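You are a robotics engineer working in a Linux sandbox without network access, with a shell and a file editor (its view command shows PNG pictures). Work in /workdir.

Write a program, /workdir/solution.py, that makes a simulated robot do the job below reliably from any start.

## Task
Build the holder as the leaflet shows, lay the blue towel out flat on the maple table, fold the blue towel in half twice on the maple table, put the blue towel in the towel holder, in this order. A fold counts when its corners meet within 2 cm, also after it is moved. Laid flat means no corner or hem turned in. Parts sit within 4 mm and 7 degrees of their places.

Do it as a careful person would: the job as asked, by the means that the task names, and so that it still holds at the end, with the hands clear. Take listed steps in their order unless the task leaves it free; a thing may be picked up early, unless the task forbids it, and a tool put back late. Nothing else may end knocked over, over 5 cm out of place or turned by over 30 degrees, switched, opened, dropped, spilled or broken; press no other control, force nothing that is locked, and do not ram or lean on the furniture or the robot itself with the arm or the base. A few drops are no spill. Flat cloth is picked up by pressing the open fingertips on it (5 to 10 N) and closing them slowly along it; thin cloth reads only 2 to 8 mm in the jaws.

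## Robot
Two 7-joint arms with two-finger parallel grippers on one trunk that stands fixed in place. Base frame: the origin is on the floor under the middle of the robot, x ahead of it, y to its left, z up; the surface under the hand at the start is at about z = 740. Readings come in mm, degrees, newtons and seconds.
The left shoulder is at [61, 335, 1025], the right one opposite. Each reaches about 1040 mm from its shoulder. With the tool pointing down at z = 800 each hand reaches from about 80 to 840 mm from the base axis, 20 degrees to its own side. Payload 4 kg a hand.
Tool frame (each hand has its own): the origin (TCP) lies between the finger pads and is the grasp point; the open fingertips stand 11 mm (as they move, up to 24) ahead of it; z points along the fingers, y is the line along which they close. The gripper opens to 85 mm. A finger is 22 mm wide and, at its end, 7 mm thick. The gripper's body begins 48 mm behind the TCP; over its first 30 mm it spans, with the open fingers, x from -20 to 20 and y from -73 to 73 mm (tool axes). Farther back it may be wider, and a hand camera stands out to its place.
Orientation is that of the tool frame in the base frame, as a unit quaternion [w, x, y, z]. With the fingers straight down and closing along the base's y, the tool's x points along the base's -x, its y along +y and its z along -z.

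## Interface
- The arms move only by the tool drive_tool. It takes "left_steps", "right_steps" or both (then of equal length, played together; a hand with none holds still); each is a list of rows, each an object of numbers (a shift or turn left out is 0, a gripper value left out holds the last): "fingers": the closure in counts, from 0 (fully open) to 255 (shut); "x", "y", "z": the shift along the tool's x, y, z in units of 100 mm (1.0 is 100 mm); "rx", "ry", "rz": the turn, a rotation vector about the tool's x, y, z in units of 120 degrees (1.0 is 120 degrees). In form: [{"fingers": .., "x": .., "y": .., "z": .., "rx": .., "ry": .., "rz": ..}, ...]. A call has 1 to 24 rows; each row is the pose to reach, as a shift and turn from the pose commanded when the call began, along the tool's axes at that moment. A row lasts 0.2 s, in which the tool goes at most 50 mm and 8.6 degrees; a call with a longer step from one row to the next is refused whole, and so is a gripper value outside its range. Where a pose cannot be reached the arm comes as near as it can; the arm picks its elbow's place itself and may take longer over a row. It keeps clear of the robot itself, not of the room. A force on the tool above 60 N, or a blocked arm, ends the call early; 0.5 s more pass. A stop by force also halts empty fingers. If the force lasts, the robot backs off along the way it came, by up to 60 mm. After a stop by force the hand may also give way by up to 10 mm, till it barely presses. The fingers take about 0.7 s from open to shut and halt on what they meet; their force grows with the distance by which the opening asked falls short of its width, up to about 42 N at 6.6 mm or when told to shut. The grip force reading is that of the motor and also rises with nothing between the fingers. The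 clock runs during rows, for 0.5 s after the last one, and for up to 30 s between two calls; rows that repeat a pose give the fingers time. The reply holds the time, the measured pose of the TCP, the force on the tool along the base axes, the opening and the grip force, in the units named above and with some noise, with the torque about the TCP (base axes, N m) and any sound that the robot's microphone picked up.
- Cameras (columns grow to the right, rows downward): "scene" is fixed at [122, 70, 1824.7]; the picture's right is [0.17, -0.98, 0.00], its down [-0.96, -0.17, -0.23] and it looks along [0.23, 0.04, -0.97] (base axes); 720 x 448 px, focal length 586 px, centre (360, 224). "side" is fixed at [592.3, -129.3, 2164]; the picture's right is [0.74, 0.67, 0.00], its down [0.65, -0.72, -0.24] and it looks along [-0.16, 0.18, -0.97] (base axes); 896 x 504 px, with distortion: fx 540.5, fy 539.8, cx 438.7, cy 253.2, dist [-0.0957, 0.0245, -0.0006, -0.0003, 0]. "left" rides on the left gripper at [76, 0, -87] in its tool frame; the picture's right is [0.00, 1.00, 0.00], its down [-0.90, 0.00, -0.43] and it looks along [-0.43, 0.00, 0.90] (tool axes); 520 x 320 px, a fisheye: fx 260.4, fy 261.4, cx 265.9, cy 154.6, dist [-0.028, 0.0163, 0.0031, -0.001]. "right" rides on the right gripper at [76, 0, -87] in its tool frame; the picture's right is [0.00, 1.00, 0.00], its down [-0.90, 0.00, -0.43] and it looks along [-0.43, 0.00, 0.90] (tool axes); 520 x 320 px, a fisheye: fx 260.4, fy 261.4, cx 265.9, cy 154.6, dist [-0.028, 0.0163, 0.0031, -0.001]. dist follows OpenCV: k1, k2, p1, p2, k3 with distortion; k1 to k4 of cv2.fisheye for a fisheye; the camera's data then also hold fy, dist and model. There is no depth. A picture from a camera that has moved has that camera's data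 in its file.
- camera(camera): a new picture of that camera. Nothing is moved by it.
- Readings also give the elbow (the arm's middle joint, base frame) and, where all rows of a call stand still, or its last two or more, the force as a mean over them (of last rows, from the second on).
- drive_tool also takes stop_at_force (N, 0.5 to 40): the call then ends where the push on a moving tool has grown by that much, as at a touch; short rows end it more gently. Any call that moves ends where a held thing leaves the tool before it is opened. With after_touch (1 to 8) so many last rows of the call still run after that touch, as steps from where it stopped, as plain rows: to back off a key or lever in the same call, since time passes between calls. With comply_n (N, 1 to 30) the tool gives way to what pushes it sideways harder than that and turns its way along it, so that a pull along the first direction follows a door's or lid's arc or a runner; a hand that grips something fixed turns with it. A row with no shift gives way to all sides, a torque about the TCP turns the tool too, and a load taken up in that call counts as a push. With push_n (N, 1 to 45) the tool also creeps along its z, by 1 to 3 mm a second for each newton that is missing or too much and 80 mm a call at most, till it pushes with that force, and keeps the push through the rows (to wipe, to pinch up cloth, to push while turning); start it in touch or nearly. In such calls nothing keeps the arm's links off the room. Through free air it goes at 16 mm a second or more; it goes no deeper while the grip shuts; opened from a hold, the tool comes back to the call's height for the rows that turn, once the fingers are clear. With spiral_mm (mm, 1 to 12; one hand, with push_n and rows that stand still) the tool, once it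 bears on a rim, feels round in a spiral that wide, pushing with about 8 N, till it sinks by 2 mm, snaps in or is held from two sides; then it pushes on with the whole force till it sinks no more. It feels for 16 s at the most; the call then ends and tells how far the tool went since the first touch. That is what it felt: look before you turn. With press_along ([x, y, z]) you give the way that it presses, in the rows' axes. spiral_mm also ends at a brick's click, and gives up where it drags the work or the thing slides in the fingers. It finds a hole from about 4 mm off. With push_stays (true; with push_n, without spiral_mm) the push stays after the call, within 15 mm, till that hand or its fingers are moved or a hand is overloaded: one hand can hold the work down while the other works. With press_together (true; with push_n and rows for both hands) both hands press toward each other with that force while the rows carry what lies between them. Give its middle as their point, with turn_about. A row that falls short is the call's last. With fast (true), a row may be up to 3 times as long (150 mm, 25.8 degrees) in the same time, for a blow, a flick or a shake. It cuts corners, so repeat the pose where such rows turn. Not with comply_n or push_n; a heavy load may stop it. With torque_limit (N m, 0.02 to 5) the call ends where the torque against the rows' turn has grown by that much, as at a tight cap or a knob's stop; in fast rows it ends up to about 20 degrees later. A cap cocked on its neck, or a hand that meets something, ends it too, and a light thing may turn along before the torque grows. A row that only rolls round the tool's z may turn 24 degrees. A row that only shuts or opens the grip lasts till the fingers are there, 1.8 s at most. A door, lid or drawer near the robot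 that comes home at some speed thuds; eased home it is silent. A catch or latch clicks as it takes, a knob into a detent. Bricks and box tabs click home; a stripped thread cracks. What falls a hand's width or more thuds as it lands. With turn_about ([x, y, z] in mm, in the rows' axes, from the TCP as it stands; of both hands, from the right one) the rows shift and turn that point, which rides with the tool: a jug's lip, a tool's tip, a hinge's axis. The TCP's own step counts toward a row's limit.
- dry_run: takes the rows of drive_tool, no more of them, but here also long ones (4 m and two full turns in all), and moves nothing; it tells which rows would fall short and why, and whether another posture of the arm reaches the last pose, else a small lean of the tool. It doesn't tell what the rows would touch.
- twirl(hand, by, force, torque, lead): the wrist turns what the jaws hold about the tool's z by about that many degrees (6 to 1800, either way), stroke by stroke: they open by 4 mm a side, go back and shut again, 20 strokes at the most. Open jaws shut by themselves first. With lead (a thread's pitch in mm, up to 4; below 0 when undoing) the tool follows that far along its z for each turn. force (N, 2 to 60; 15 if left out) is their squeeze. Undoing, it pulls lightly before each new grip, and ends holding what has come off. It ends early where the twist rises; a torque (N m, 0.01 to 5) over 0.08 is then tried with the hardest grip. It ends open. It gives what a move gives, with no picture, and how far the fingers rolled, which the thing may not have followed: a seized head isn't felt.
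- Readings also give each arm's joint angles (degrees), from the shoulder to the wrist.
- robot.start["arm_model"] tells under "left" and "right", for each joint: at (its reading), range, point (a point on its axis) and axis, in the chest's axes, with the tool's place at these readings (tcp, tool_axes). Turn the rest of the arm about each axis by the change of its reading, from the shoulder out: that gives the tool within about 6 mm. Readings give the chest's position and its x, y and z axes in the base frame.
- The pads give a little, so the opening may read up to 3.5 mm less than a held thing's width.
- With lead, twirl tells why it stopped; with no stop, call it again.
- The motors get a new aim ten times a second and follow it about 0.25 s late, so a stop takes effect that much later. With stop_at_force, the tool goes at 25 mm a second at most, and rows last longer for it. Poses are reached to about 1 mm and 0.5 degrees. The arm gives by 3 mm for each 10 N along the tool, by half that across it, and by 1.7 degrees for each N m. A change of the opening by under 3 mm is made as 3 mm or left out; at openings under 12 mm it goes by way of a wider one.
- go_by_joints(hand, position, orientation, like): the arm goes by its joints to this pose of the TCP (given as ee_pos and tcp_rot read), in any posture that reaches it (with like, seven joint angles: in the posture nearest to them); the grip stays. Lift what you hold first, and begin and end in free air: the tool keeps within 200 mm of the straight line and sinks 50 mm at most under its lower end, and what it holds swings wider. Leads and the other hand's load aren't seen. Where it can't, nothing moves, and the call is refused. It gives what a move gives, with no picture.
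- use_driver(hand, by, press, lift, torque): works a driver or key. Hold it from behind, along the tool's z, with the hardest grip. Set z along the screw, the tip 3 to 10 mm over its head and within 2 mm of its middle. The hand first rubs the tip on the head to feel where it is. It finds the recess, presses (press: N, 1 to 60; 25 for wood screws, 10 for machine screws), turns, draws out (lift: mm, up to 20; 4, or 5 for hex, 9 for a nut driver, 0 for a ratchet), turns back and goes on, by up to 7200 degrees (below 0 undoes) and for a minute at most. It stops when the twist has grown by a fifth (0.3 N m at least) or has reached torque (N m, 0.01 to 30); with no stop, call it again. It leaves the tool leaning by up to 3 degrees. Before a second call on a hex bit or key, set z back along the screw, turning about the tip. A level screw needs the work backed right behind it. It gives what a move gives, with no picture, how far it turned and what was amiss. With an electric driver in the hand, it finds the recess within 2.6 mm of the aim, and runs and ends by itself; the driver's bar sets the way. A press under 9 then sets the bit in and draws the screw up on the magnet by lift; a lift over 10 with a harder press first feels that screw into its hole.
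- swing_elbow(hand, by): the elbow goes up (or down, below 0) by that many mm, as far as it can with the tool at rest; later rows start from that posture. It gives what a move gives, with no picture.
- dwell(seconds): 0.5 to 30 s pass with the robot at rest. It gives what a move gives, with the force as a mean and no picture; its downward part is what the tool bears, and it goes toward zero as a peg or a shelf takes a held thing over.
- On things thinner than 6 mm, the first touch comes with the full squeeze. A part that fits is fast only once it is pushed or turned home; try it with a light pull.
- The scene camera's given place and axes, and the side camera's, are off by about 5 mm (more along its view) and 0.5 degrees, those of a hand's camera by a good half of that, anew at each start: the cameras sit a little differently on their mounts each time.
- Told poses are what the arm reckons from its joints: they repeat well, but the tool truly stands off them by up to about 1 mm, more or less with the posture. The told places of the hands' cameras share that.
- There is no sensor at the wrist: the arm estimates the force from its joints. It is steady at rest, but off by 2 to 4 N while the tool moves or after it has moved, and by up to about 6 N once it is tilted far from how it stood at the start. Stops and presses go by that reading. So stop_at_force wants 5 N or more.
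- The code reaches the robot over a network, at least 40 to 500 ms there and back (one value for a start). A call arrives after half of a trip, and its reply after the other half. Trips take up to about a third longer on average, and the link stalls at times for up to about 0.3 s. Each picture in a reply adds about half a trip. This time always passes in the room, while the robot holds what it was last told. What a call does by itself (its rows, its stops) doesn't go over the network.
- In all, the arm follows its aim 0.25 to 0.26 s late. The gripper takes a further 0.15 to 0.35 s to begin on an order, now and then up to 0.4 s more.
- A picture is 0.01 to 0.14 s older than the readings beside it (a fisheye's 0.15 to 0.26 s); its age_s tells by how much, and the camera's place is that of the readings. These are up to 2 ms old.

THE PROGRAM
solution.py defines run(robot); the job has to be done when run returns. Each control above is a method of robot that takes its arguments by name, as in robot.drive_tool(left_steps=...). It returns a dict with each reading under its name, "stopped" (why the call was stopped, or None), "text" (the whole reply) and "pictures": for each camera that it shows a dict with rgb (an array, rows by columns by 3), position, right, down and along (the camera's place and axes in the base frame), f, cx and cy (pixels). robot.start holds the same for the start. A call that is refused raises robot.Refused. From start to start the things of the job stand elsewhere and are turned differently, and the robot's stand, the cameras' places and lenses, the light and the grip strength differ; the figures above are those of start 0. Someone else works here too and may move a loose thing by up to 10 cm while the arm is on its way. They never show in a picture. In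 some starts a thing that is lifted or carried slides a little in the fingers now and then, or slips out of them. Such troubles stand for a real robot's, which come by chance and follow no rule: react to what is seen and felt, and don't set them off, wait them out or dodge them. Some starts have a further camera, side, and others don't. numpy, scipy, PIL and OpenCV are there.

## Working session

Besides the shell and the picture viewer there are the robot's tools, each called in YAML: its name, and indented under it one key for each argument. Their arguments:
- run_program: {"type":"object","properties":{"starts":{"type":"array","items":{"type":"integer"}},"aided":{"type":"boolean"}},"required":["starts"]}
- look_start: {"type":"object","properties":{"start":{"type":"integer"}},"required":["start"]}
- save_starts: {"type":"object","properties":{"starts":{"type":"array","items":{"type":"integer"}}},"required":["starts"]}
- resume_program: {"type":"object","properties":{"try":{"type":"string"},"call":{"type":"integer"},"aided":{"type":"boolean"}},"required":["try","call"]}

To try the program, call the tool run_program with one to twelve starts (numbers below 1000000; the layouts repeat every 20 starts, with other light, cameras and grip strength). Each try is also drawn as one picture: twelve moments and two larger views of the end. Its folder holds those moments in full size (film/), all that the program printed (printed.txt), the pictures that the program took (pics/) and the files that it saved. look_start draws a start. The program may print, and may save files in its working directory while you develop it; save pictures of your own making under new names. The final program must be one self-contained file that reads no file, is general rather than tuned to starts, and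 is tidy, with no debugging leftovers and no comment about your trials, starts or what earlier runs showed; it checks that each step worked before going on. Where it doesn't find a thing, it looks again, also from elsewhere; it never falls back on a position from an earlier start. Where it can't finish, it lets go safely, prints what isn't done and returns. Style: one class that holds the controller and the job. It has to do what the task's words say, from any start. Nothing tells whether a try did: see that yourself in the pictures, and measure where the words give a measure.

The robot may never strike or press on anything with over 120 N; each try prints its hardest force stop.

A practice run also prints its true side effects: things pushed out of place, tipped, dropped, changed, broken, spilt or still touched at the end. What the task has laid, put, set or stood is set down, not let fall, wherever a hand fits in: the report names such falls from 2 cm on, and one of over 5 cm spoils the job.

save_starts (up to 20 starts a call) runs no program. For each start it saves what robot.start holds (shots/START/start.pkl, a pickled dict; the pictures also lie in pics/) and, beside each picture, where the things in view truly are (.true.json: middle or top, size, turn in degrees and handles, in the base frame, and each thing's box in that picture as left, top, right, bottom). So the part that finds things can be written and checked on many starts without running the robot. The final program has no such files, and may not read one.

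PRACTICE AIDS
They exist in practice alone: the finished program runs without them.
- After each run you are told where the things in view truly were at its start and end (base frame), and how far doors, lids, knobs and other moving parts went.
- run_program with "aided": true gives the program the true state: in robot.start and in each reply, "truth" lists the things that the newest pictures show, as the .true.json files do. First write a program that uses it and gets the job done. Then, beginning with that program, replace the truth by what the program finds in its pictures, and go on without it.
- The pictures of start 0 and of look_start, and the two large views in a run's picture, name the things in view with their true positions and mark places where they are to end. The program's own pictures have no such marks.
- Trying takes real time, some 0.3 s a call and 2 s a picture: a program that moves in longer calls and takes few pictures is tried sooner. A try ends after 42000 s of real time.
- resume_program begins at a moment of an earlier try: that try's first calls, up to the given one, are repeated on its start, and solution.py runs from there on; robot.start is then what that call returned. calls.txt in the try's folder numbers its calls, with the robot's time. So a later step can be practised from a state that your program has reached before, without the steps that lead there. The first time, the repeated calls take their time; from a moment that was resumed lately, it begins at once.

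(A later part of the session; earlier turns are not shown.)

```bash
cd /workdir; cat src/c_see.py src/y_dev.py lab.py
```

```text
    # ------------------------------------------------------------------ seeing

    def look(self, hand):
        return self.develop(hand, self.robot.camera(camera=hand)['pictures'][hand], self.width(hand))

    def develop(self, hand, picture, width=OPEN):
        """Turn a hand camera's picture into a view with maps of the materials in it."""
        rgb = picture['rgb'].astype(np.float32)
        view = SimpleNamespace(
            hand=hand, told=np.array(picture['position'], float),
            told_axes=np.array([picture['right'], picture['down'], picture['along']], float).T,
            focal=np.array([picture['f'], picture['fy']]), centre=np.array([picture['cx'], picture['cy']]),
            dist=np.array(picture['dist'], float), grey=cv2.GaussianBlur(rgb.mean(2), (0, 0), 0.7))
        self.aim(view)
        x, y = np.meshgrid(*((np.arange(n) - c) / f for n, c, f in zip(rgb.shape[1::-1], view.centre, view.focal)))
        angle = radius = np.hypot(x, y) + 1e-9
        for _ in range(3):
            angle = radius / np.polyval([*view.dist[::-1], 1], angle ** 2)
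        view.rays = np.dstack([x * np.sin(angle) / radius, y * np.sin(angle) / radius, np.cos(angle)])
        if width > OPEN - 5:
            fingers = (y > 0.56) | ((y > 0.12) & (abs(x) > 0.30) & (abs(x) < 0.28 + 1.7 * y))
        else:
            fingers = (abs(x) < 0.1) | ((y > 0.07) & (abs(x) < 0.23)) | (y > 0.27)
        view.free = (~fingers & (radius < 0.97)).astype(np.float32)
        view.free[[0, 1, -2, -1]] = 0
        red, green, blue = np.moveaxis(np.log(cv2.GaussianBlur(rgb, (0, 0), 0.8) + 4), -1, 0)
        warm, cool = red - green, blue - green
        table = (overhead(view, view.free, TABLE) > 0.99) & (abs(GRID[..., 0] - 390) < 170)
        light, peak, *tones = (overhead(view, image, TABLE)[table]
                               for image in (green, cv2.dilate(rgb.max(2), np.ones((3, 3))), warm, cool))
        maple = (light > np.percentile(light, 80) - 0.35) & (peak < 252) & (tones[1] < -0.15)
        if maple.sum() > self.tint[hand][0]:
            self.tint[hand] = maple.sum(), *(np.median(tone[maple]) for tone in tones)
        warm, cool = warm - self.tint[hand][1], cool - self.tint[hand][2]
        redness = warm + 0.45 * cool        # shadows leave this as it is
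        level = np.percentile(view.grey[view.free > 0], 75)
        lit = np.clip((view.grey / level - 0.12) / 0.15, 0, 1)
        view.walnut = np.clip((redness - 0.075) / 0.04, -1, 1) * lit * view.free
        slope = np.hypot(np.hypot(*np.gradient(np.log(view.grey + 0.1 * level))),
                         np.hypot(*np.gradient(np.clip(redness, -0.02, 0.17))) * 5 * lit)
        view.ridge = (slope / np.hypot(cv2.dilate(slope, np.ones((5, 5))), 0.05)) ** 2 * view.free
        view.blueness = cool - warm         # 0 on the table, 0.4 on white and over 1 on the towel's blue
        return view

    def aim(self, view):
        """Place the view's camera by what is known of its mount."""
        shift, turn = self.mount[view.hand][:3], self.mount[view.hand][3:]
        view.place = view.told + view.told_axes @ shift
        view.axes = view.told_axes @ Rotation.from_rotvec(turn, degrees=True).as_matrix()

    def edges(self, view, thing, others, span):
        """The part's visible outline points, their normals, and how many pixels off the edge is found."""
        points, normals = outline(thing, view.place)
        step = normals * np.linalg.norm(points - view.place, axis=1, keepdims=True) / view.focal[0]
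        offsets = np.arange(-span - 1, span + 1.1, 0.5)
        probes = points[:, None] + offsets[:, None] * step[:, None]
        keep = sample(view, view.free, probes).min(1) > 0.99
        for other in others:
            keep &= ~hits(other, view.place, points + 3 * step) & ~hits(other, view.place, points)
        profile = sample(view, view.grey, probes)
        rise = (profile[:, 2:] - profile[:, :-2]) / (profile.mean(1, keepdims=True) + 15)
        peak = np.argmax((rise * np.exp(-(offsets[1:-1] / span) ** 2 / 2))[:, 1:-1], 1) + 1
        before, top, after = (rise[np.arange(len(rise)), peak + k] for k in (-1, 0, 1))
        found = offsets[peak + 1] + 0.25 * np.clip((after - before) / np.maximum(2 * top - before - after, 1e-6), -2, 2)
        return points[keep], normals[keep], found[keep], np.clip(top[keep] / 0.12, 0, 1) ** 2

    def fit(self, thing, views, others=(), calibrate=False, spans=(9, 6, 4, 3, 2.5, 2.5)):
        """Move the part, and if asked the camera's mount, onto the edges seen. Gives the share that fits."""
        hand, share = views[0].hand, 0.0
        spread = np.array([30, 30, 10, 1, 3, 3, 3, 0.3, 0.3, 0.3])      # part, edge blur, camera shift and turn
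        spread[3:] *= 1 if calibrate else 1e-3
        for span in spans:
            rows, found, weights = [], [], []
            for view in views:
                points, normals, offsets, strength = self.edges(view, thing, others, span)
                rays = points - view.place
                gain = normals * view.focal[0] / np.linalg.norm(rays, axis=1, keepdims=True)
                rows.append(np.column_stack([
                    gain[:, :2], np.radians(np.cross(points - thing.middle, gain)[:, 2]), np.ones(len(gain)),
                    -gain @ view.axes, -np.radians(np.cross(rays, gain)) @ view.axes]))
                found.append(offsets)
                weights.append(strength)
            rows, found, weights = np.vstack(rows), np.concatenate(found), np.concatenate(weights)
            if len(found) < 20:
                return 0.0
            prior = np.concatenate([np.zeros(4), -self.mount[hand] * calibrate])
            error = found
            for width in (span, span / 2, span / 4, span / 4):
                weighted = rows.T * weights / (1 + (error / width) ** 2)
                change = np.linalg.solve(weighted @ rows + np.diag(spread ** -2.0),
                                         weighted @ found + prior * spread ** -2.0)
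                error = found - rows @ change
            vars(thing).update(vars(standing(BASE, thing.middle[:2] + change[:2], TABLE, thing.yaw + change[2])))
            if calibrate:
                self.mount[hand] = self.mount[hand] + change[4:]
                for view in views:
                    self.aim(view)
            share = float(np.mean((abs(error) < 1.2) & (weights > 0.1)))
        return share

    def see_slats(self, views):
        """The loose slats that show in the views."""
        grooves = [standing(GROOVE, local(self.base, 0, side * GROOVE_OFFSET), TABLE + BASE[2] - GROOVE[2], self.base.yaw)
                   for side in (-1, 1)]
        table = standing((600, 1110, 0), (420, self.base.middle[1] + 305), TABLE, 0)
        known = [self.slat_place(name) for name in self.seated]
        sizes, found = [SIDE, SIDE, CROSS][len(known):], []
        while sizes:
            for view in views:
                rays = view.rays @ view.axes.T
                ground = view.place[:2] + rays[..., :2] * (TABLE - view.place[2]) / np.minimum(rays[..., 2:], -0.01)
                on_base, *others = (hits(thing, view.place, view.place + rays)
                                    for thing in (self.base, *grooves, *known, *found))
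                new = view.free * inside(table, ground) * ~np.any(others, 0)
                plain = sum(cv2.erode(new * region, np.ones((5, 5))) for region in (on_base, ~on_base))
                maps = np.dstack([np.where(on_base, 0.5, view.walnut) * new, (view.ridge - 0.3) * plain])
                view.unexplained = cv2.GaussianBlur(maps.astype(np.float32), (0, 0), 0.6)
            score, slat = best_slat(sizes, views)
            self.say(slat and f'  see{len(views)} {score:.2f} {slat.size[0]} {slat.middle} {slat.yaw:.0f} up{slat.axes[:, 2] * 10}' or 'none', [])
            if score < 0.3:
                break
            slat.score = score
            found.append(slat)
            sizes.remove(slat.size)
        return found

    def towel_in(self, views, z=TABLE + 2):
        """The towel's outline and top views of what all views agree on at this height; None if it does not show."""
        tones = [np.where(overhead(view, view.free, z) > 0.99, overhead(view, view.blueness, z), np.nan) for view in views]
        low, high = (np.nan_to_num(extreme.reduce(tones)) for extreme in (np.fmin, np.fmax))
        pale = np.clip((low - 0.2) / 0.1, 0, 1)
        near = cv2.dilate((high > 0.8).astype(np.uint8), disc(23))
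        _, labels = cv2.connectedComponents(near * (pale > 0.5))
        areas = np.bincount(labels[high > 0.8], minlength=2)[1:]
        if areas.max() * CELL ** 2 < 5000:
            return None
        cloth = (labels == areas.argmax() + 1) & (low > 0.35 * cv2.dilate(low, disc(5)))
        cloth = cv2.morphologyEx(cloth.astype(np.uint8), cv2.MORPH_CLOSE, disc(9))
        shape = max(cv2.findContours(cloth, cv2.RETR_EXTERNAL, cv2.CHAIN_APPROX_NONE)[0], key=len)
        outline = GRID[shape[:, 0, 1], shape[:, 0, 0]]
        corners, stray = four_sides(outline)
        return SimpleNamespace(
            blue=np.clip((low - 0.55) / 0.3, 0, 1), white=pale * np.clip((1 - high) / 0.3, 0, 1), cloth=cloth,
            other=(pale > 0.5) & (near == 0), outline=outline, corners=corners, stray=stray, middle=GRID[cloth > 0].mean(0),
            sides=np.linalg.norm(corners - np.roll(corners, -1, 0), axis=1))


import pickle, time, sys
np.set_printoptions(precision=1, suppress=True, linewidth=200)
class Spy:
    def __init__(s, robot):
        s.r = robot; s.Refused = robot.Refused; s.start = robot.start; s.n = 0; s.calls = 0; s.truth = robot.start.get('truth'); s.T = time.time(); s.last = None
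        if 'left_ee_pos' not in s.start or 'chest position' not in s.start: s.start = s.dwell(seconds=0.5)
    def camera(s, camera):
        r = s.r.camera(camera=camera); s.n += 1; s.calls += 1; c = dict(r['pictures'][camera])
        if 'truth' in r: c['truth'] = s.truth = r['truth']
        c['reading'] = s.last and {k: v for k, v in s.last.items() if k not in ('pictures', 'text', 'arm_model', 'truth')}
        pickle.dump(c, open(f'p{s.n:03d}_{camera}_{sys._getframe(2).f_code.co_name.replace("_", "")}.pkl', 'wb')); return r
    def __getattr__(s, name):
        def f(**k):
            r = getattr(s.r, name)(**k); s.calls += 1
            if 'left_ee_pos' in r: s.last = r
            with open('log.txt', 'a') as o: o.write(f"#{s.calls} {sys._getframe(1).f_code.co_name} { {a: b for a, b in k.items() if 'steps' not in a} } {r['text']}\n")
            return r
        return f
class Dev(TowelJob):
    def say(s, tag, hs=HANDS):
        r = s.reading
        with open('say.txt', 'a') as o: print(tag, f"#{s.robot.calls} t{r['clock']:.0f}({time.time()-s.robot.T:.0f})", (r['stopped'] or '')[:7], *[f"{h[0]}: {s.tip(h)} F{r[h+'_contact_force']} w{r[h+'_grip_width']}" for h in hs], file=o)
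    inject = 0; rng = None
    def play(s, paths, widths=None, **k):
        h = next(iter(paths)); who = sys._getframe(3).f_code.co_name + sys._getframe(4).f_code.co_name
        if s.inject and h in s.held and s.held[h] > 2 and not k and not widths and len(paths[h]) > 4:
            s.rng = s.rng or np.random.default_rng(int(s.robot.start['left_ee_pos'][0] * 1000 + s.robot.start['pictures']['left']['f'] * 100))
            if s.rng.random() < 0.3:
                s.inject -= 1; i = int(s.rng.integers(2, len(paths[h]))); w = s.held.pop(h) + 6
                TowelJob.play(s, {h: paths[h][:i + 1]}, {h: [0] * (i - 1) + [w + 12] * 2}); s.say('INJECT', [h]); s.held = {}
                raise InterruptedError(s.tip(h)[:2])
        return TowelJob.play(s, paths, widths, **k)
    def true(s, name, cam=None):
        if cam: s.robot.camera(cam)
        return [t for t in s.robot.truth if t['name'] == name]
    def layout(s):
        B = s.true('slat board')[0]['centre']
        L = [(360,461),(397,461),(392,469),(395,462),(367,467),(367,461),(390,461),(380,465),(380,415),(371,460),(369,470),(405,469),(380,468),(364,569),(359,466),(409,411),(384,466),(372,567),(396,462),(385,520)]
        return int(np.argmin(np.linalg.norm(np.array(L) - B[:2], axis=1)))
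    def towel_in(s, views, *a):
        t = TowelJob.towel_in(s, views, *a); T = s.true('blue towel') if s.robot.truth else []
        m = f'SEE p{s.robot.n} ' + (f'stray {t.stray:.0f} sides {t.sides.round()} mid {t.middle.round()}' if t else 'none')
        if T:
            C = np.array(T[0]['own_corners']); d = lambda i, j: round(float(np.linalg.norm(C[i] - C[j])))
            m += f" | open {T[0]['lies_open']} top {T[0]['top_z']:.0f} L {d(0,3)} {d(1,2)} S {d(0,1)} {d(2,3)} D {d(0,2)} {d(1,3)} {(C - [0,0,740]).astype(int).tolist()}".replace(', ', ',')
        s.say(m, []); return t
    def cn(s, tag='', cam='scene'):
        r = s.robot.r.camera(camera=cam); T = [t for t in r['truth'] if t['name'] == 'blue towel']
        if not T: s.say(tag + ' unseen', []); return None
        C = np.array(T[0]['own_corners']); d = lambda i, j: round(float(np.linalg.norm(C[i] - C[j])))
        s.say(f"{tag} open {T[0]['lies_open']} top {T[0]['top_z']:.0f} L {d(0,3)} {d(1,2)} S {d(0,1)} {d(2,3)} D {d(0,2)} {d(1,3)} {(C - [0,0,740]).astype(int).tolist()}".replace(', ', ','), []); return C
    def load(s, mounts):
        s.mount = {h: np.array(m) for h, m in mounts.items()}; s.calibrated = set(HANDS); s.robot.truth = s.robot.r.camera(camera='scene')['truth']
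        B = [t for t in s.true('towel holder') if 'centre' in t][0]; s.base = standing(BASE, B['centre'][:2], TABLE, B['yaw'] + 90)
class Lab(Dev):
    ims = []
    def snap(s, hand, tag, box=(130, 390, 120, 320)):
        c = s.robot.r.camera(camera=hand)['pictures'][hand]['rgb'][box[2]:box[3], box[0]:box[1]]
        im = cv2.resize(np.ascontiguousarray(c[..., ::-1]), None, fx=1.25, fy=1.25, interpolation=cv2.INTER_CUBIC)
        cv2.putText(im, tag, (3, 14), 0, 0.5, (0, 0, 255), 1, cv2.LINE_AA); s.ims.append(im)
    def sheet(s, cols, name='sheet.png'):
        ims = s.ims + [0 * s.ims[0]] * (-len(s.ims) % cols)
        cv2.imwrite(name, np.vstack([np.hstack(ims[i:i + cols]) for i in range(0, len(ims), cols)]))
    def aimj(s, hand, edge, out, gap, width, roll=0, yaw=None, pitch=None):
        """gap: how far the outer finger's inner face stands outside the edge"""
        xy = edge + (gap - width / 2) * out
        yaw = wrap(bearing(out) + 90, s.easy_yaw(hand, xy), 180) if yaw is None else yaw
        aim = s.footing(hand, xy, yaw)
        if pitch is not None: aim[4] = pitch; aim[2] = TABLE + 11 * abs(np.sin(np.radians(pitch)))
        aim[5] = -roll * out @ heading(aim[3] + 90)
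        return aim
    def truetowel(s):
        """towel of the last look"""
        return s.see_towel()
    def geom(s, towel, toward, end, spots, splay):
        corners = np.roll(towel.corners, int(abs(unit(towel.corners[1] - towel.corners[0]) @ toward) < 0.7), 0)
        right, left = sorted(((corners[0] + corners[1]) / 2, (corners[2] + corners[3]) / 2), key=sum)
< truncated lines 226-243 >
... * s.axes(h)[:, 2], 0) for w in widths] for h in hands}
        return s.play(paths, dict.fromkeys(hands, widths), push_n=push)
def LL(c): return np.array([np.linalg.norm(c[0] - c[3]), np.linalg.norm(c[1] - c[2])]).round()
def variant(V):
    import os
    for i in range(len(V)):
        try: os.mkdir(f'/tmp/variants/{i}'); print('VARIANT', V[i]); return V[i]
        except FileExistsError: pass
def show(tag, c): print(f'{tag:8s} {c[0].astype(int).tolist()} c1{(c[1]-c[0]).astype(int).tolist()} c2{(c[2]-c[0]).astype(int).tolist()} c3{(c[3]-c[0]).astype(int).tolist()} M{max(np.linalg.norm(a-b) for a in c for b in c):.0f}'.replace(', ', ','))
def axes_of(c):
    u = unit((c[2] + c[3] - c[0] - c[1])[:2]); return c[:, :2].mean(0), u, np.array([u[1], -u[0]])
def down(J, aims, width):
    if J.at['left'][2] > 850: return J.touch(aims, width)
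    J.go({h: a + pose([0, 0, 32], 0) for h, a in aims.items()}, widths=dict.fromkeys(aims, width), hold=1)
    J.go({h: a + pose(drawn_back(width) * frame(*a[3:])[:, 2], 0) for h, a in aims.items()}, step=8, stop_at_force=9)
def stretch(J, by=8):
    m, u, v = axes_of(J.C()); m[0] = m[0]
    down(J, {'left': pose([*(m + 150 * u + 50 * v), TABLE], -180), 'right': pose([*(m - 150 * u + 50 * v), TABLE], 0)}, 30)
    J.press(HANDS, 4); J.go({h: J.at[h] + pose([*(s * by * u), 0], 0) for h, s in HANDS.items()}, step=3, push_n=4); J.shift(HANDS, [0, 0, 32])
def strip_aims(J, c, dy, inset, far=112, splay=28):
    m, u, v = axes_of(c); a = bearing(v)
    return {'left': pose([*(m + dy * u + far * v), TABLE + 11 * np.sin(np.radians(splay))], a - 180, splay), 'right': pose([*(m + dy * u + inset * v), TABLE], a, 0)}
def moved(a, b):
    m, u, v = axes_of(a); d = (b - a)[:, :2]
    return f"in {np.round(d @ u * [1, 1, -1, -1]).astype(int).tolist()} x {np.round(d @ v).astype(int).tolist()}".replace(', ', ' ')
def onefold(J, t, inset=64, shift=3, width=82, hand='left', brush=70):
    toward = np.array([0, 1.])
    corners = np.roll(t.corners, int(abs(unit(t.corners[1] - t.corners[0]) @ toward) < 0.7), 0)
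    length = (corners[1] - corners[0] + corners[2] - corners[3]) / 2; u = unit(length) * np.sign(length[1]); v = np.array([u[1], -u[0]])
    xy = corners.mean(0) - shift * u + (inset - 67) * v
    aim = pose([*xy, TABLE], wrap(bearing(v), J.easy_yaw(hand, xy), 180)); end = pose([xy[0], np.mean(J.lane) + 45, TABLE], 180 * round(aim[3] / 180))
    drop = (390 - width) / 2; J.use(hand); a = J.C()
    J.pinch({hand: aim}, {hand: (0, 0)}, width); print('pinched', J.width(hand), moved(a, J.C())); J.snap(hand, 'pinched', BOX)
    J.shift([hand], [0, 0, drop - 15], step=20); show('hung', J.C())
    J.lay({hand: end}, toward, drop, brush, low=14); show('low', J.C()); J.snap(hand, 'low', BOX)
    J.grip([hand], 30); J.shift([hand], [0, 0, 10], step=10); J.shift([hand], [*(45 * toward), 10], step=10); J.shift([hand], [0, 0, 70], step=20); show('folded', J.C())
def scoop_pose(xy, u, yaw, roll, width, z=TABLE):
    """lower fingertip's inner edge at xy"""
    axes = frame(yaw, 0, roll * np.sign(-heading(yaw + 90) @ u)); n = axes[:, 1] * -np.sign(axes[2, 1])
    return pose(np.array([*xy, z - 7 * n[2]]) - n * width / 2 + drawn_back(width) * axes[:, 2], yaw, 0, roll * np.sign(-heading(yaw + 90) @ u)), n
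BOX = (110, 410, 60, 290)
def uturn(J, flap=18, W=82, inset=64, roll=14, back=8, push=4, gain=0):
    hand = 'left'; J.use(hand); a = J.C(); m, u, v = axes_of(a); u *= np.sign(u[1]); v = np.array([u[1], -u[0]])
    ends = np.argsort(a[:, 1]); R, L = ends[:2], ends[2:]
    xy = a[R, :2].mean(0) + inset * v + (flap + W / 2) * u
    aim = pose([*xy, TABLE], wrap(bearing(v), J.easy_yaw(hand, xy), 180)); Y = np.array([0, 1.]); drop = 395 - flap - W
    J.pinch({hand: aim}, {hand: (0, 0)}, W); print('pinched', J.width(hand), moved(a, J.C())); J.snap(hand, 'pinched', BOX)
    J.shift([hand], [0, 0, drop - 15], step=20); show('hung', J.C())
    end = pose([410, J.lane[0] + 60 + drop, TABLE], 180 * round(aim[3] / 180))
    J.lay({hand: end}, Y, drop, 60, low=45); c = J.C(); show('laid', c); J.snap(hand, 'laid', BOX)
    far = c[L, :2].mean(0); u = unit(J.at[hand][:2] - far - [inset, 0]); v = np.array([u[1], -u[0]]); far = far + inset * v
    goal = pose([*(far + (flap + W - gain) * u), TABLE + 5], end[3] + bearing(v)); crease = far + 195 * u; r = 195 - flap - W
    start = J.at[hand].copy(); lead = goal + pose([0, 0, 0], 0, 0, roll * heading(goal[3] + 90) @ u)
    J.go({hand: pose([*(crease + 35 * u), TABLE + 0.85 * r], goal[3])}, step=14)
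    J.go({hand: pose([*(crease - 35 * u), TABLE + 0.8 * r], goal[3])}, step=14); show('over', J.C())
    J.go({hand: lead + pose([*(-back * u), flap + 4], 0)}, step=10); show('above', J.C()); J.snap(hand, 'above', BOX)
    J.held = {}
    J.go({hand: goal + pose([0, 0, 3], 0)}, step=5, turn=4); show('down', J.C()); J.snap(hand, 'down', BOX)
    J.stroke({hand: -u}, 0, W, push); show('opened', J.C()); J.snap(hand, 'opened', BOX)
    J.shift([hand], [0, 0, 70], step=20); show('folded', J.C()); J.snap(hand, 'folded', BOX)
def scoop(J, t, W=50, roll=48, pin=100):
    crease = max((t.corners + np.roll(t.corners, -1, 0)) / 2, key=lambda m: m[1]); u = unit(crease - t.middle); yaw = bearing(u) - 270
    a, n = scoop_pose(crease + 12 * u, u, yaw, roll, W)
    J.travel({'left': a + pose([0, 0, 30], 0)}, widths={'left': W}); J.go({'left': a - pose([0, 0, 4], 0)}, step=5, stop_at_force=6); J.shift(['left'], [0, 0, 1.5]); print('down', J.at['left'] - a); J.snap('left', 'down', BOX)
    J.touch({'right': J.footing('right', crease - pin * u, -90, 25)}, 0); J.press(['right'], 5, push_stays=True); show('pinned', J.C())
    for i in range(3):
        J.shift(['left'], [*(-13 * u), 0], step=4); J.snap('left', f'in {13 * i}', BOX)
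    ws = (40, 30, 20, 10, 0, 0, 0)
    J.play({'left': [J.at['left'] + pose(n * (W - w) / 2 * 0.8, 0) for w in ws]}, {'left': ws}); J.snap('left', f'shut {J.width("left")}', BOX); show('shut', J.C())
    J.shift(['right'], [0, 0, 60]); J.use('left')
    up = J.at['left'] + pose([0, -40, 200], 0); up[5] = 0
    J.go({'left': up}, step=15); J.snap('left', f'hung {J.width("left")}', BOX); show('hung', J.C())
    end = pose([470, 250, TABLE], -270); J.lay({'left': end}, np.array([1., 0]), 175, 25, low=8); show('low', J.C()); J.snap('left', 'low', BOX)
    J.grip(['left'], 30); J.shift(['left'], [0, 0, 10], step=10); J.shift(['left'], [30, 0, 10], step=10); J.shift(['left'], [0, 0, 70], step=20); show('end', J.C()); J.snap('left', 'end', BOX)
def lshut(J, hand, n, a, b, rows=4):
    ws = np.interp(np.arange(1, rows + 4), [0, rows], [a, b]); z = J.axes(hand)[:, 2]
    J.play({hand: [J.at[hand] + pose(n * (a - w) / 2 + z * (drawn_back(w) - drawn_back(a)), 0) for w in ws]}, {hand: ws})
def facefold(J, d=50, W=70, shut=36, bite=28, roll=43, gap=30, reopen=60, lean=40, out=40):
    a = J.C(); m, u, v = axes_of(a); u *= np.sign(u[1]); v = np.array([u[1], -u[0]]); order = np.argsort(a[:, 1]); R, L = order[:2], order[2:]
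    edge = a[L, :2].mean(0) + 65 * v
    B, n = scoop_pose(edge + 12 * u, u, bearing(u) - 270, roll, gap); A = J.footing('right', edge - d * u, bearing(v) - 90, lean); print('A', A, 'B', B)
    J.travel({'left': B + pose([0, 0, 40], 0)}, widths={'left': gap}); J.go({'left': B - pose([0, 0, 4], 0)}, step=5, stop_at_force=6); J.shift(['left'], [0, 0, 1.5]); print('down', J.at['left'] - B)
    J.touch({'right': A}, W); dn = dict(press_along=(J.axes('right').T @ [0, 0, -1]).tolist())
    J.press(['right'], 7, **dn); J.snap('left', 'pressed', BOX)
    def slide(a, b, push):
        ws = np.interp(np.arange(1, 9), [0, 5], [a, b])
        J.play({'right': [J.at['right'] + pose((drawn_back(w) - drawn_back(a)) * J.axes('right')[:, 2], 0) for w in ws]}, {'right': ws}, push_n=push, **dn)
    slide(W, shut, 7); print('arch', moved(a, J.C()), J.tip('right') - A[:3]); J.snap('left', 'arch', BOX)
    J.shift(['left'], [*(-(12 + bite) * u), 0], step=5); print('in', moved(a, J.C()), J.reading['stopped']); J.snap('left', 'in', BOX)
    if reopen: slide(shut, reopen, 5); print('reopened', moved(a, J.C())); J.snap('left', 'reopened', BOX)
    lshut(J, 'left', n, gap, 0); print('shut', J.width('left'), moved(a, J.C())); J.snap('left', 'shut', BOX)
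    J.go({'right': J.at['right'] + pose([0, -40, 50], 0)}); J.use('left')
    up = J.at['left'] + pose([0, 10, 170], 0); up[5] = 0
    J.go({'left': up}, step=15); J.shift(['left'], [0, 30, 0], step=12); c = J.C(); show('lifted', c); J.snap('left', 'lifted', BOX)
    far = c[R, :2].mean(0); u = unit(J.at['left'][:2] - far - [65, 0]); v = np.array([u[1], -u[0]]); far = far + 65 * v
    crease, r = far + 195 * u, 195 - bite - 12; start = J.at['left'].copy(); yaw = bearing(u) - 270; sg = np.sign(B[5])
    def curve(s):
        ang = np.radians(80 + 100 * s)
        return {'left': pose([*(crease + (r + 12 * s ** 3) * np.cos(ang) * u), TABLE + 12 + (r - 12) * np.sin(ang)], yaw, 0, -sg * out * s)}
    J.go(curve(0), step=15); J.trace(lambda s: curve(0.7 * s), step=15); show('over', J.C()); J.snap('left', 'over', BOX)
    J.trace(lambda s: curve(0.7 + 0.3 * s), step=10); show('low', J.C()); J.snap('left', 'low', BOX)
    axes = J.axes('left'); n = axes[:, 1] * -np.sign(axes[2, 1]); lshut(J, 'left', n, 0, 20); show('opened', J.C()); J.snap('left', 'opened', BOX)
    J.shift(['left'], [*(-(bite + 12) * u), 0], step=6); show('out', J.C()); J.snap('left', 'out', BOX)
    J.shift(['left'], [0, 0, 60], step=20); show('folded', J.C()); J.snap('left', 'folded', BOX)
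def pull(J, by):
    a = J.C(); y = a[:, 1].min()
    J.touch({'right': J.footing('right', [a[0, 0] + 105, y + 60], -90, 0)}, 0); J.press(['right'], 6); J.shift(['right'], [0, by, 0], step=8, push_n=6); J.shift(['right'], [0, 0, 60]); print('pulled', moved(a, J.C()))
def endfold(J, d=44, outside=6, tilt=2, out=30, inset=62, push=7, low=10, extra=0):
    hand = 'left'; J.use(hand); a = J.C(); m, u, v = axes_of(a); u *= np.sign(u[1]); v = np.array([u[1], -u[0]]); order = np.argsort(a[:, 1]); R, L = order[:2], order[2:]
    edge = a[L, :2].mean(0) + inset * v; W = d + outside; yaw = bearing(u) - 270
    aim = pose([*(edge + (outside - W / 2) * u), TABLE], yaw, 0, tilt)
    J.touch({hand: aim}, W); J.press([hand], push); J.snap(hand, 'touch', BOX)
    J.stroke({hand: u}, W, 0, push); print('shut', J.width(hand), moved(a, J.C()), J.tip(hand) - [*edge, TABLE]); J.snap(hand, 'shut', BOX)
    J.shift([hand], [0, 0, 4], hold=2); J.shift([hand], [*(-8 * u), 36], step=10); print('up', J.width(hand), moved(a, J.C())); J.snap(hand, 'up', BOX)
    far = a[R, :2].mean(0) + inset * v; half = np.linalg.norm(edge - far) / 2; crease, r = far + half * u, half - d
    def curve(s):
        ang = np.radians(20 + 160 * s)
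        return {hand: pose([*(crease + (r + extra * s) * np.cos(ang) * u), TABLE + low + 0.75 * (r - low) * np.sin(ang)], yaw, 0, -out * s ** 2)}
    J.go(curve(0), step=15); J.trace(lambda s: curve(0.5 * s), step=18); show('top', J.C()); J.snap(hand, 'top', BOX)
    J.trace(lambda s: curve(0.5 + 0.5 * s), step=12); show('low', J.C()); J.snap(hand, 'low', BOX)
    axes = J.axes(hand); n = axes[:, 1] * -np.sign(axes[2, 1]); lshut(J, hand, n, 0, 60); show('opened', J.C()); J.snap(hand, 'opened', BOX)
    J.shift([hand], [*(-(d + 10) * u), 25], step=8); show('out', J.C()); J.snap(hand, 'out', BOX)
    J.shift([hand], [0, 0, 60], step=20); show('folded', J.C()); J.snap(hand, 'folded', BOX)
def rel(J, tag):
    """corners in the packet's own frame: along (toward the crease), across"""
    T = [t for t in J.robot.r.camera(camera='scene')['truth'] if t['name'] == 'blue towel'][0]; c = np.array(T['own_corners']); m = np.array(T['centre'])[:2]
    u = heading(bearing(m - c[:, :2].mean(0)) - 34.7); v = np.array([u[1], -u[0]]); d = c[:, :2] - c[:, :2].mean(0)
    print(f"{tag:8s} along {np.round(d @ u).astype(int).tolist()} across {np.round(d @ v).astype(int).tolist()} z {(c[:, 2] - 740).astype(int).tolist()} M{max(np.linalg.norm(a-b) for a in c for b in c):.0f} top {T['top_z'] - 740:.0f}".replace(', ', ' ')); return c
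def rehang(J, t, W=50, roll=48, pin=100, bite=27, keep=0.8, shake=0, side=0):
    crease = max((t.corners + np.roll(t.corners, -1, 0)) / 2, key=lambda m: m[1]); u = unit(crease - t.middle); yaw = bearing(u) - 270; crease = crease + side * np.array([u[1], -u[0]])
    a, n = scoop_pose(crease + 12 * u, u, yaw, roll, W)
    J.travel({'left': a + pose([0, 0, 30], 0)}, widths={'left': W}); J.go({'left': a - pose([0, 0, 4], 0)}, step=5, stop_at_force=6); J.shift(['left'], [0, 0, 1.5])
    J.touch({'right': J.footing('right', crease - pin * u, -90, 25)}, 0); J.press(['right'], 5, push_stays=True)
    J.shift(['left'], [*(-(12 + bite) * u), 0], step=4); J.snap('left', 'in', BOX)
    ws = np.r_[np.linspace(W, 0, 6)[1:], 0, 0]
    J.play({'left': [J.at['left'] + pose(n * (W - w) / 2 * keep, 0) for w in ws]}, {'left': ws}); J.snap('left', f'shut {J.width("left")}', BOX); rel(J, 'shut')
    J.shift(['right'], [0, 0, 60]); J.use('left')
    up = pose([410, J.lane[0] + 150, TABLE + 215], -180)
    J.go({'left': J.at['left'] + pose([0, -20, 60], 0)}, step=15); J.go({'left': up}, step=18); show('hung', J.C())
    if shake:
        J.play({'left': [up + pose([shake * np.sin(i * np.pi / 2) * (1 - i / 16), 0, 15 * (-1) ** i * (i < 14)], 0) for i in range(1, 17)] + [up] * 6}); show('shaken', J.C())
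    J.lay({'left': pose([410, J.lane[0] + 290, TABLE], -180)}, np.array([0, 1.]), 190, 40, low=10); J.snap('left', 'low', BOX)
    J.grip(['left'], 30); J.shift(['left'], [0, 0, 10], step=10); J.shift(['left'], [0, 30, 10], step=10); J.shift(['left'], [0, 0, 70], step=20); rel(J, 'end'); J.snap('left', 'end', BOX)
class Batch(Lab):
    def note(s, tag, extra=''):
        T = [t for t in s.robot.r.camera(camera='scene')['truth'] if t['name'] == 'blue towel']
        with open('note.txt', 'a') as o: print(repr((tag, s.robot.calls, T[0]['own_corners'] if T else None, [s.width(h) for h in HANDS], T[0]['top_z'] if T else 0, extra)), file=o)
    stage = ''
    def cn(s, tag):
        if s.stage: s.note(s.stage + tag)
        if s.stage in s.snaps and tag in s.snaps[s.stage]: [s.snap(h, f'  {s.stage}{tag} {s.width(h)}', (130, 390, 100, 290)) for h in HANDS]
    snaps = {}; assemble = False
    def install(s, name):
        Lab.install(s, name)
    def find_slat(s, *a):
        if s.robot.calls > 230: raise RuntimeError('slow assembly')
        return Lab.find_slat(s, *a)
    def flatten(s):
        if s.assemble: s.build_holder(); s.say('BUILT', [])
        else: [s.calibrate(hand) for hand in ('right', 'left')]
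        open('mount.txt', 'w').write(repr({h: m.tolist() for h, m in s.mount.items()}))
        for attempt in range(5):
            t = s.see_towel()
            if measures(t, TOWEL, 11): return t
            try: s.open_out(t, attempt)
            except InterruptedError: s.set_down()
        raise RuntimeError('not flat')
    def seen(s, tag, t):
        s.note(tag, (round(t.stray), t.sides.round().tolist())); return t
```

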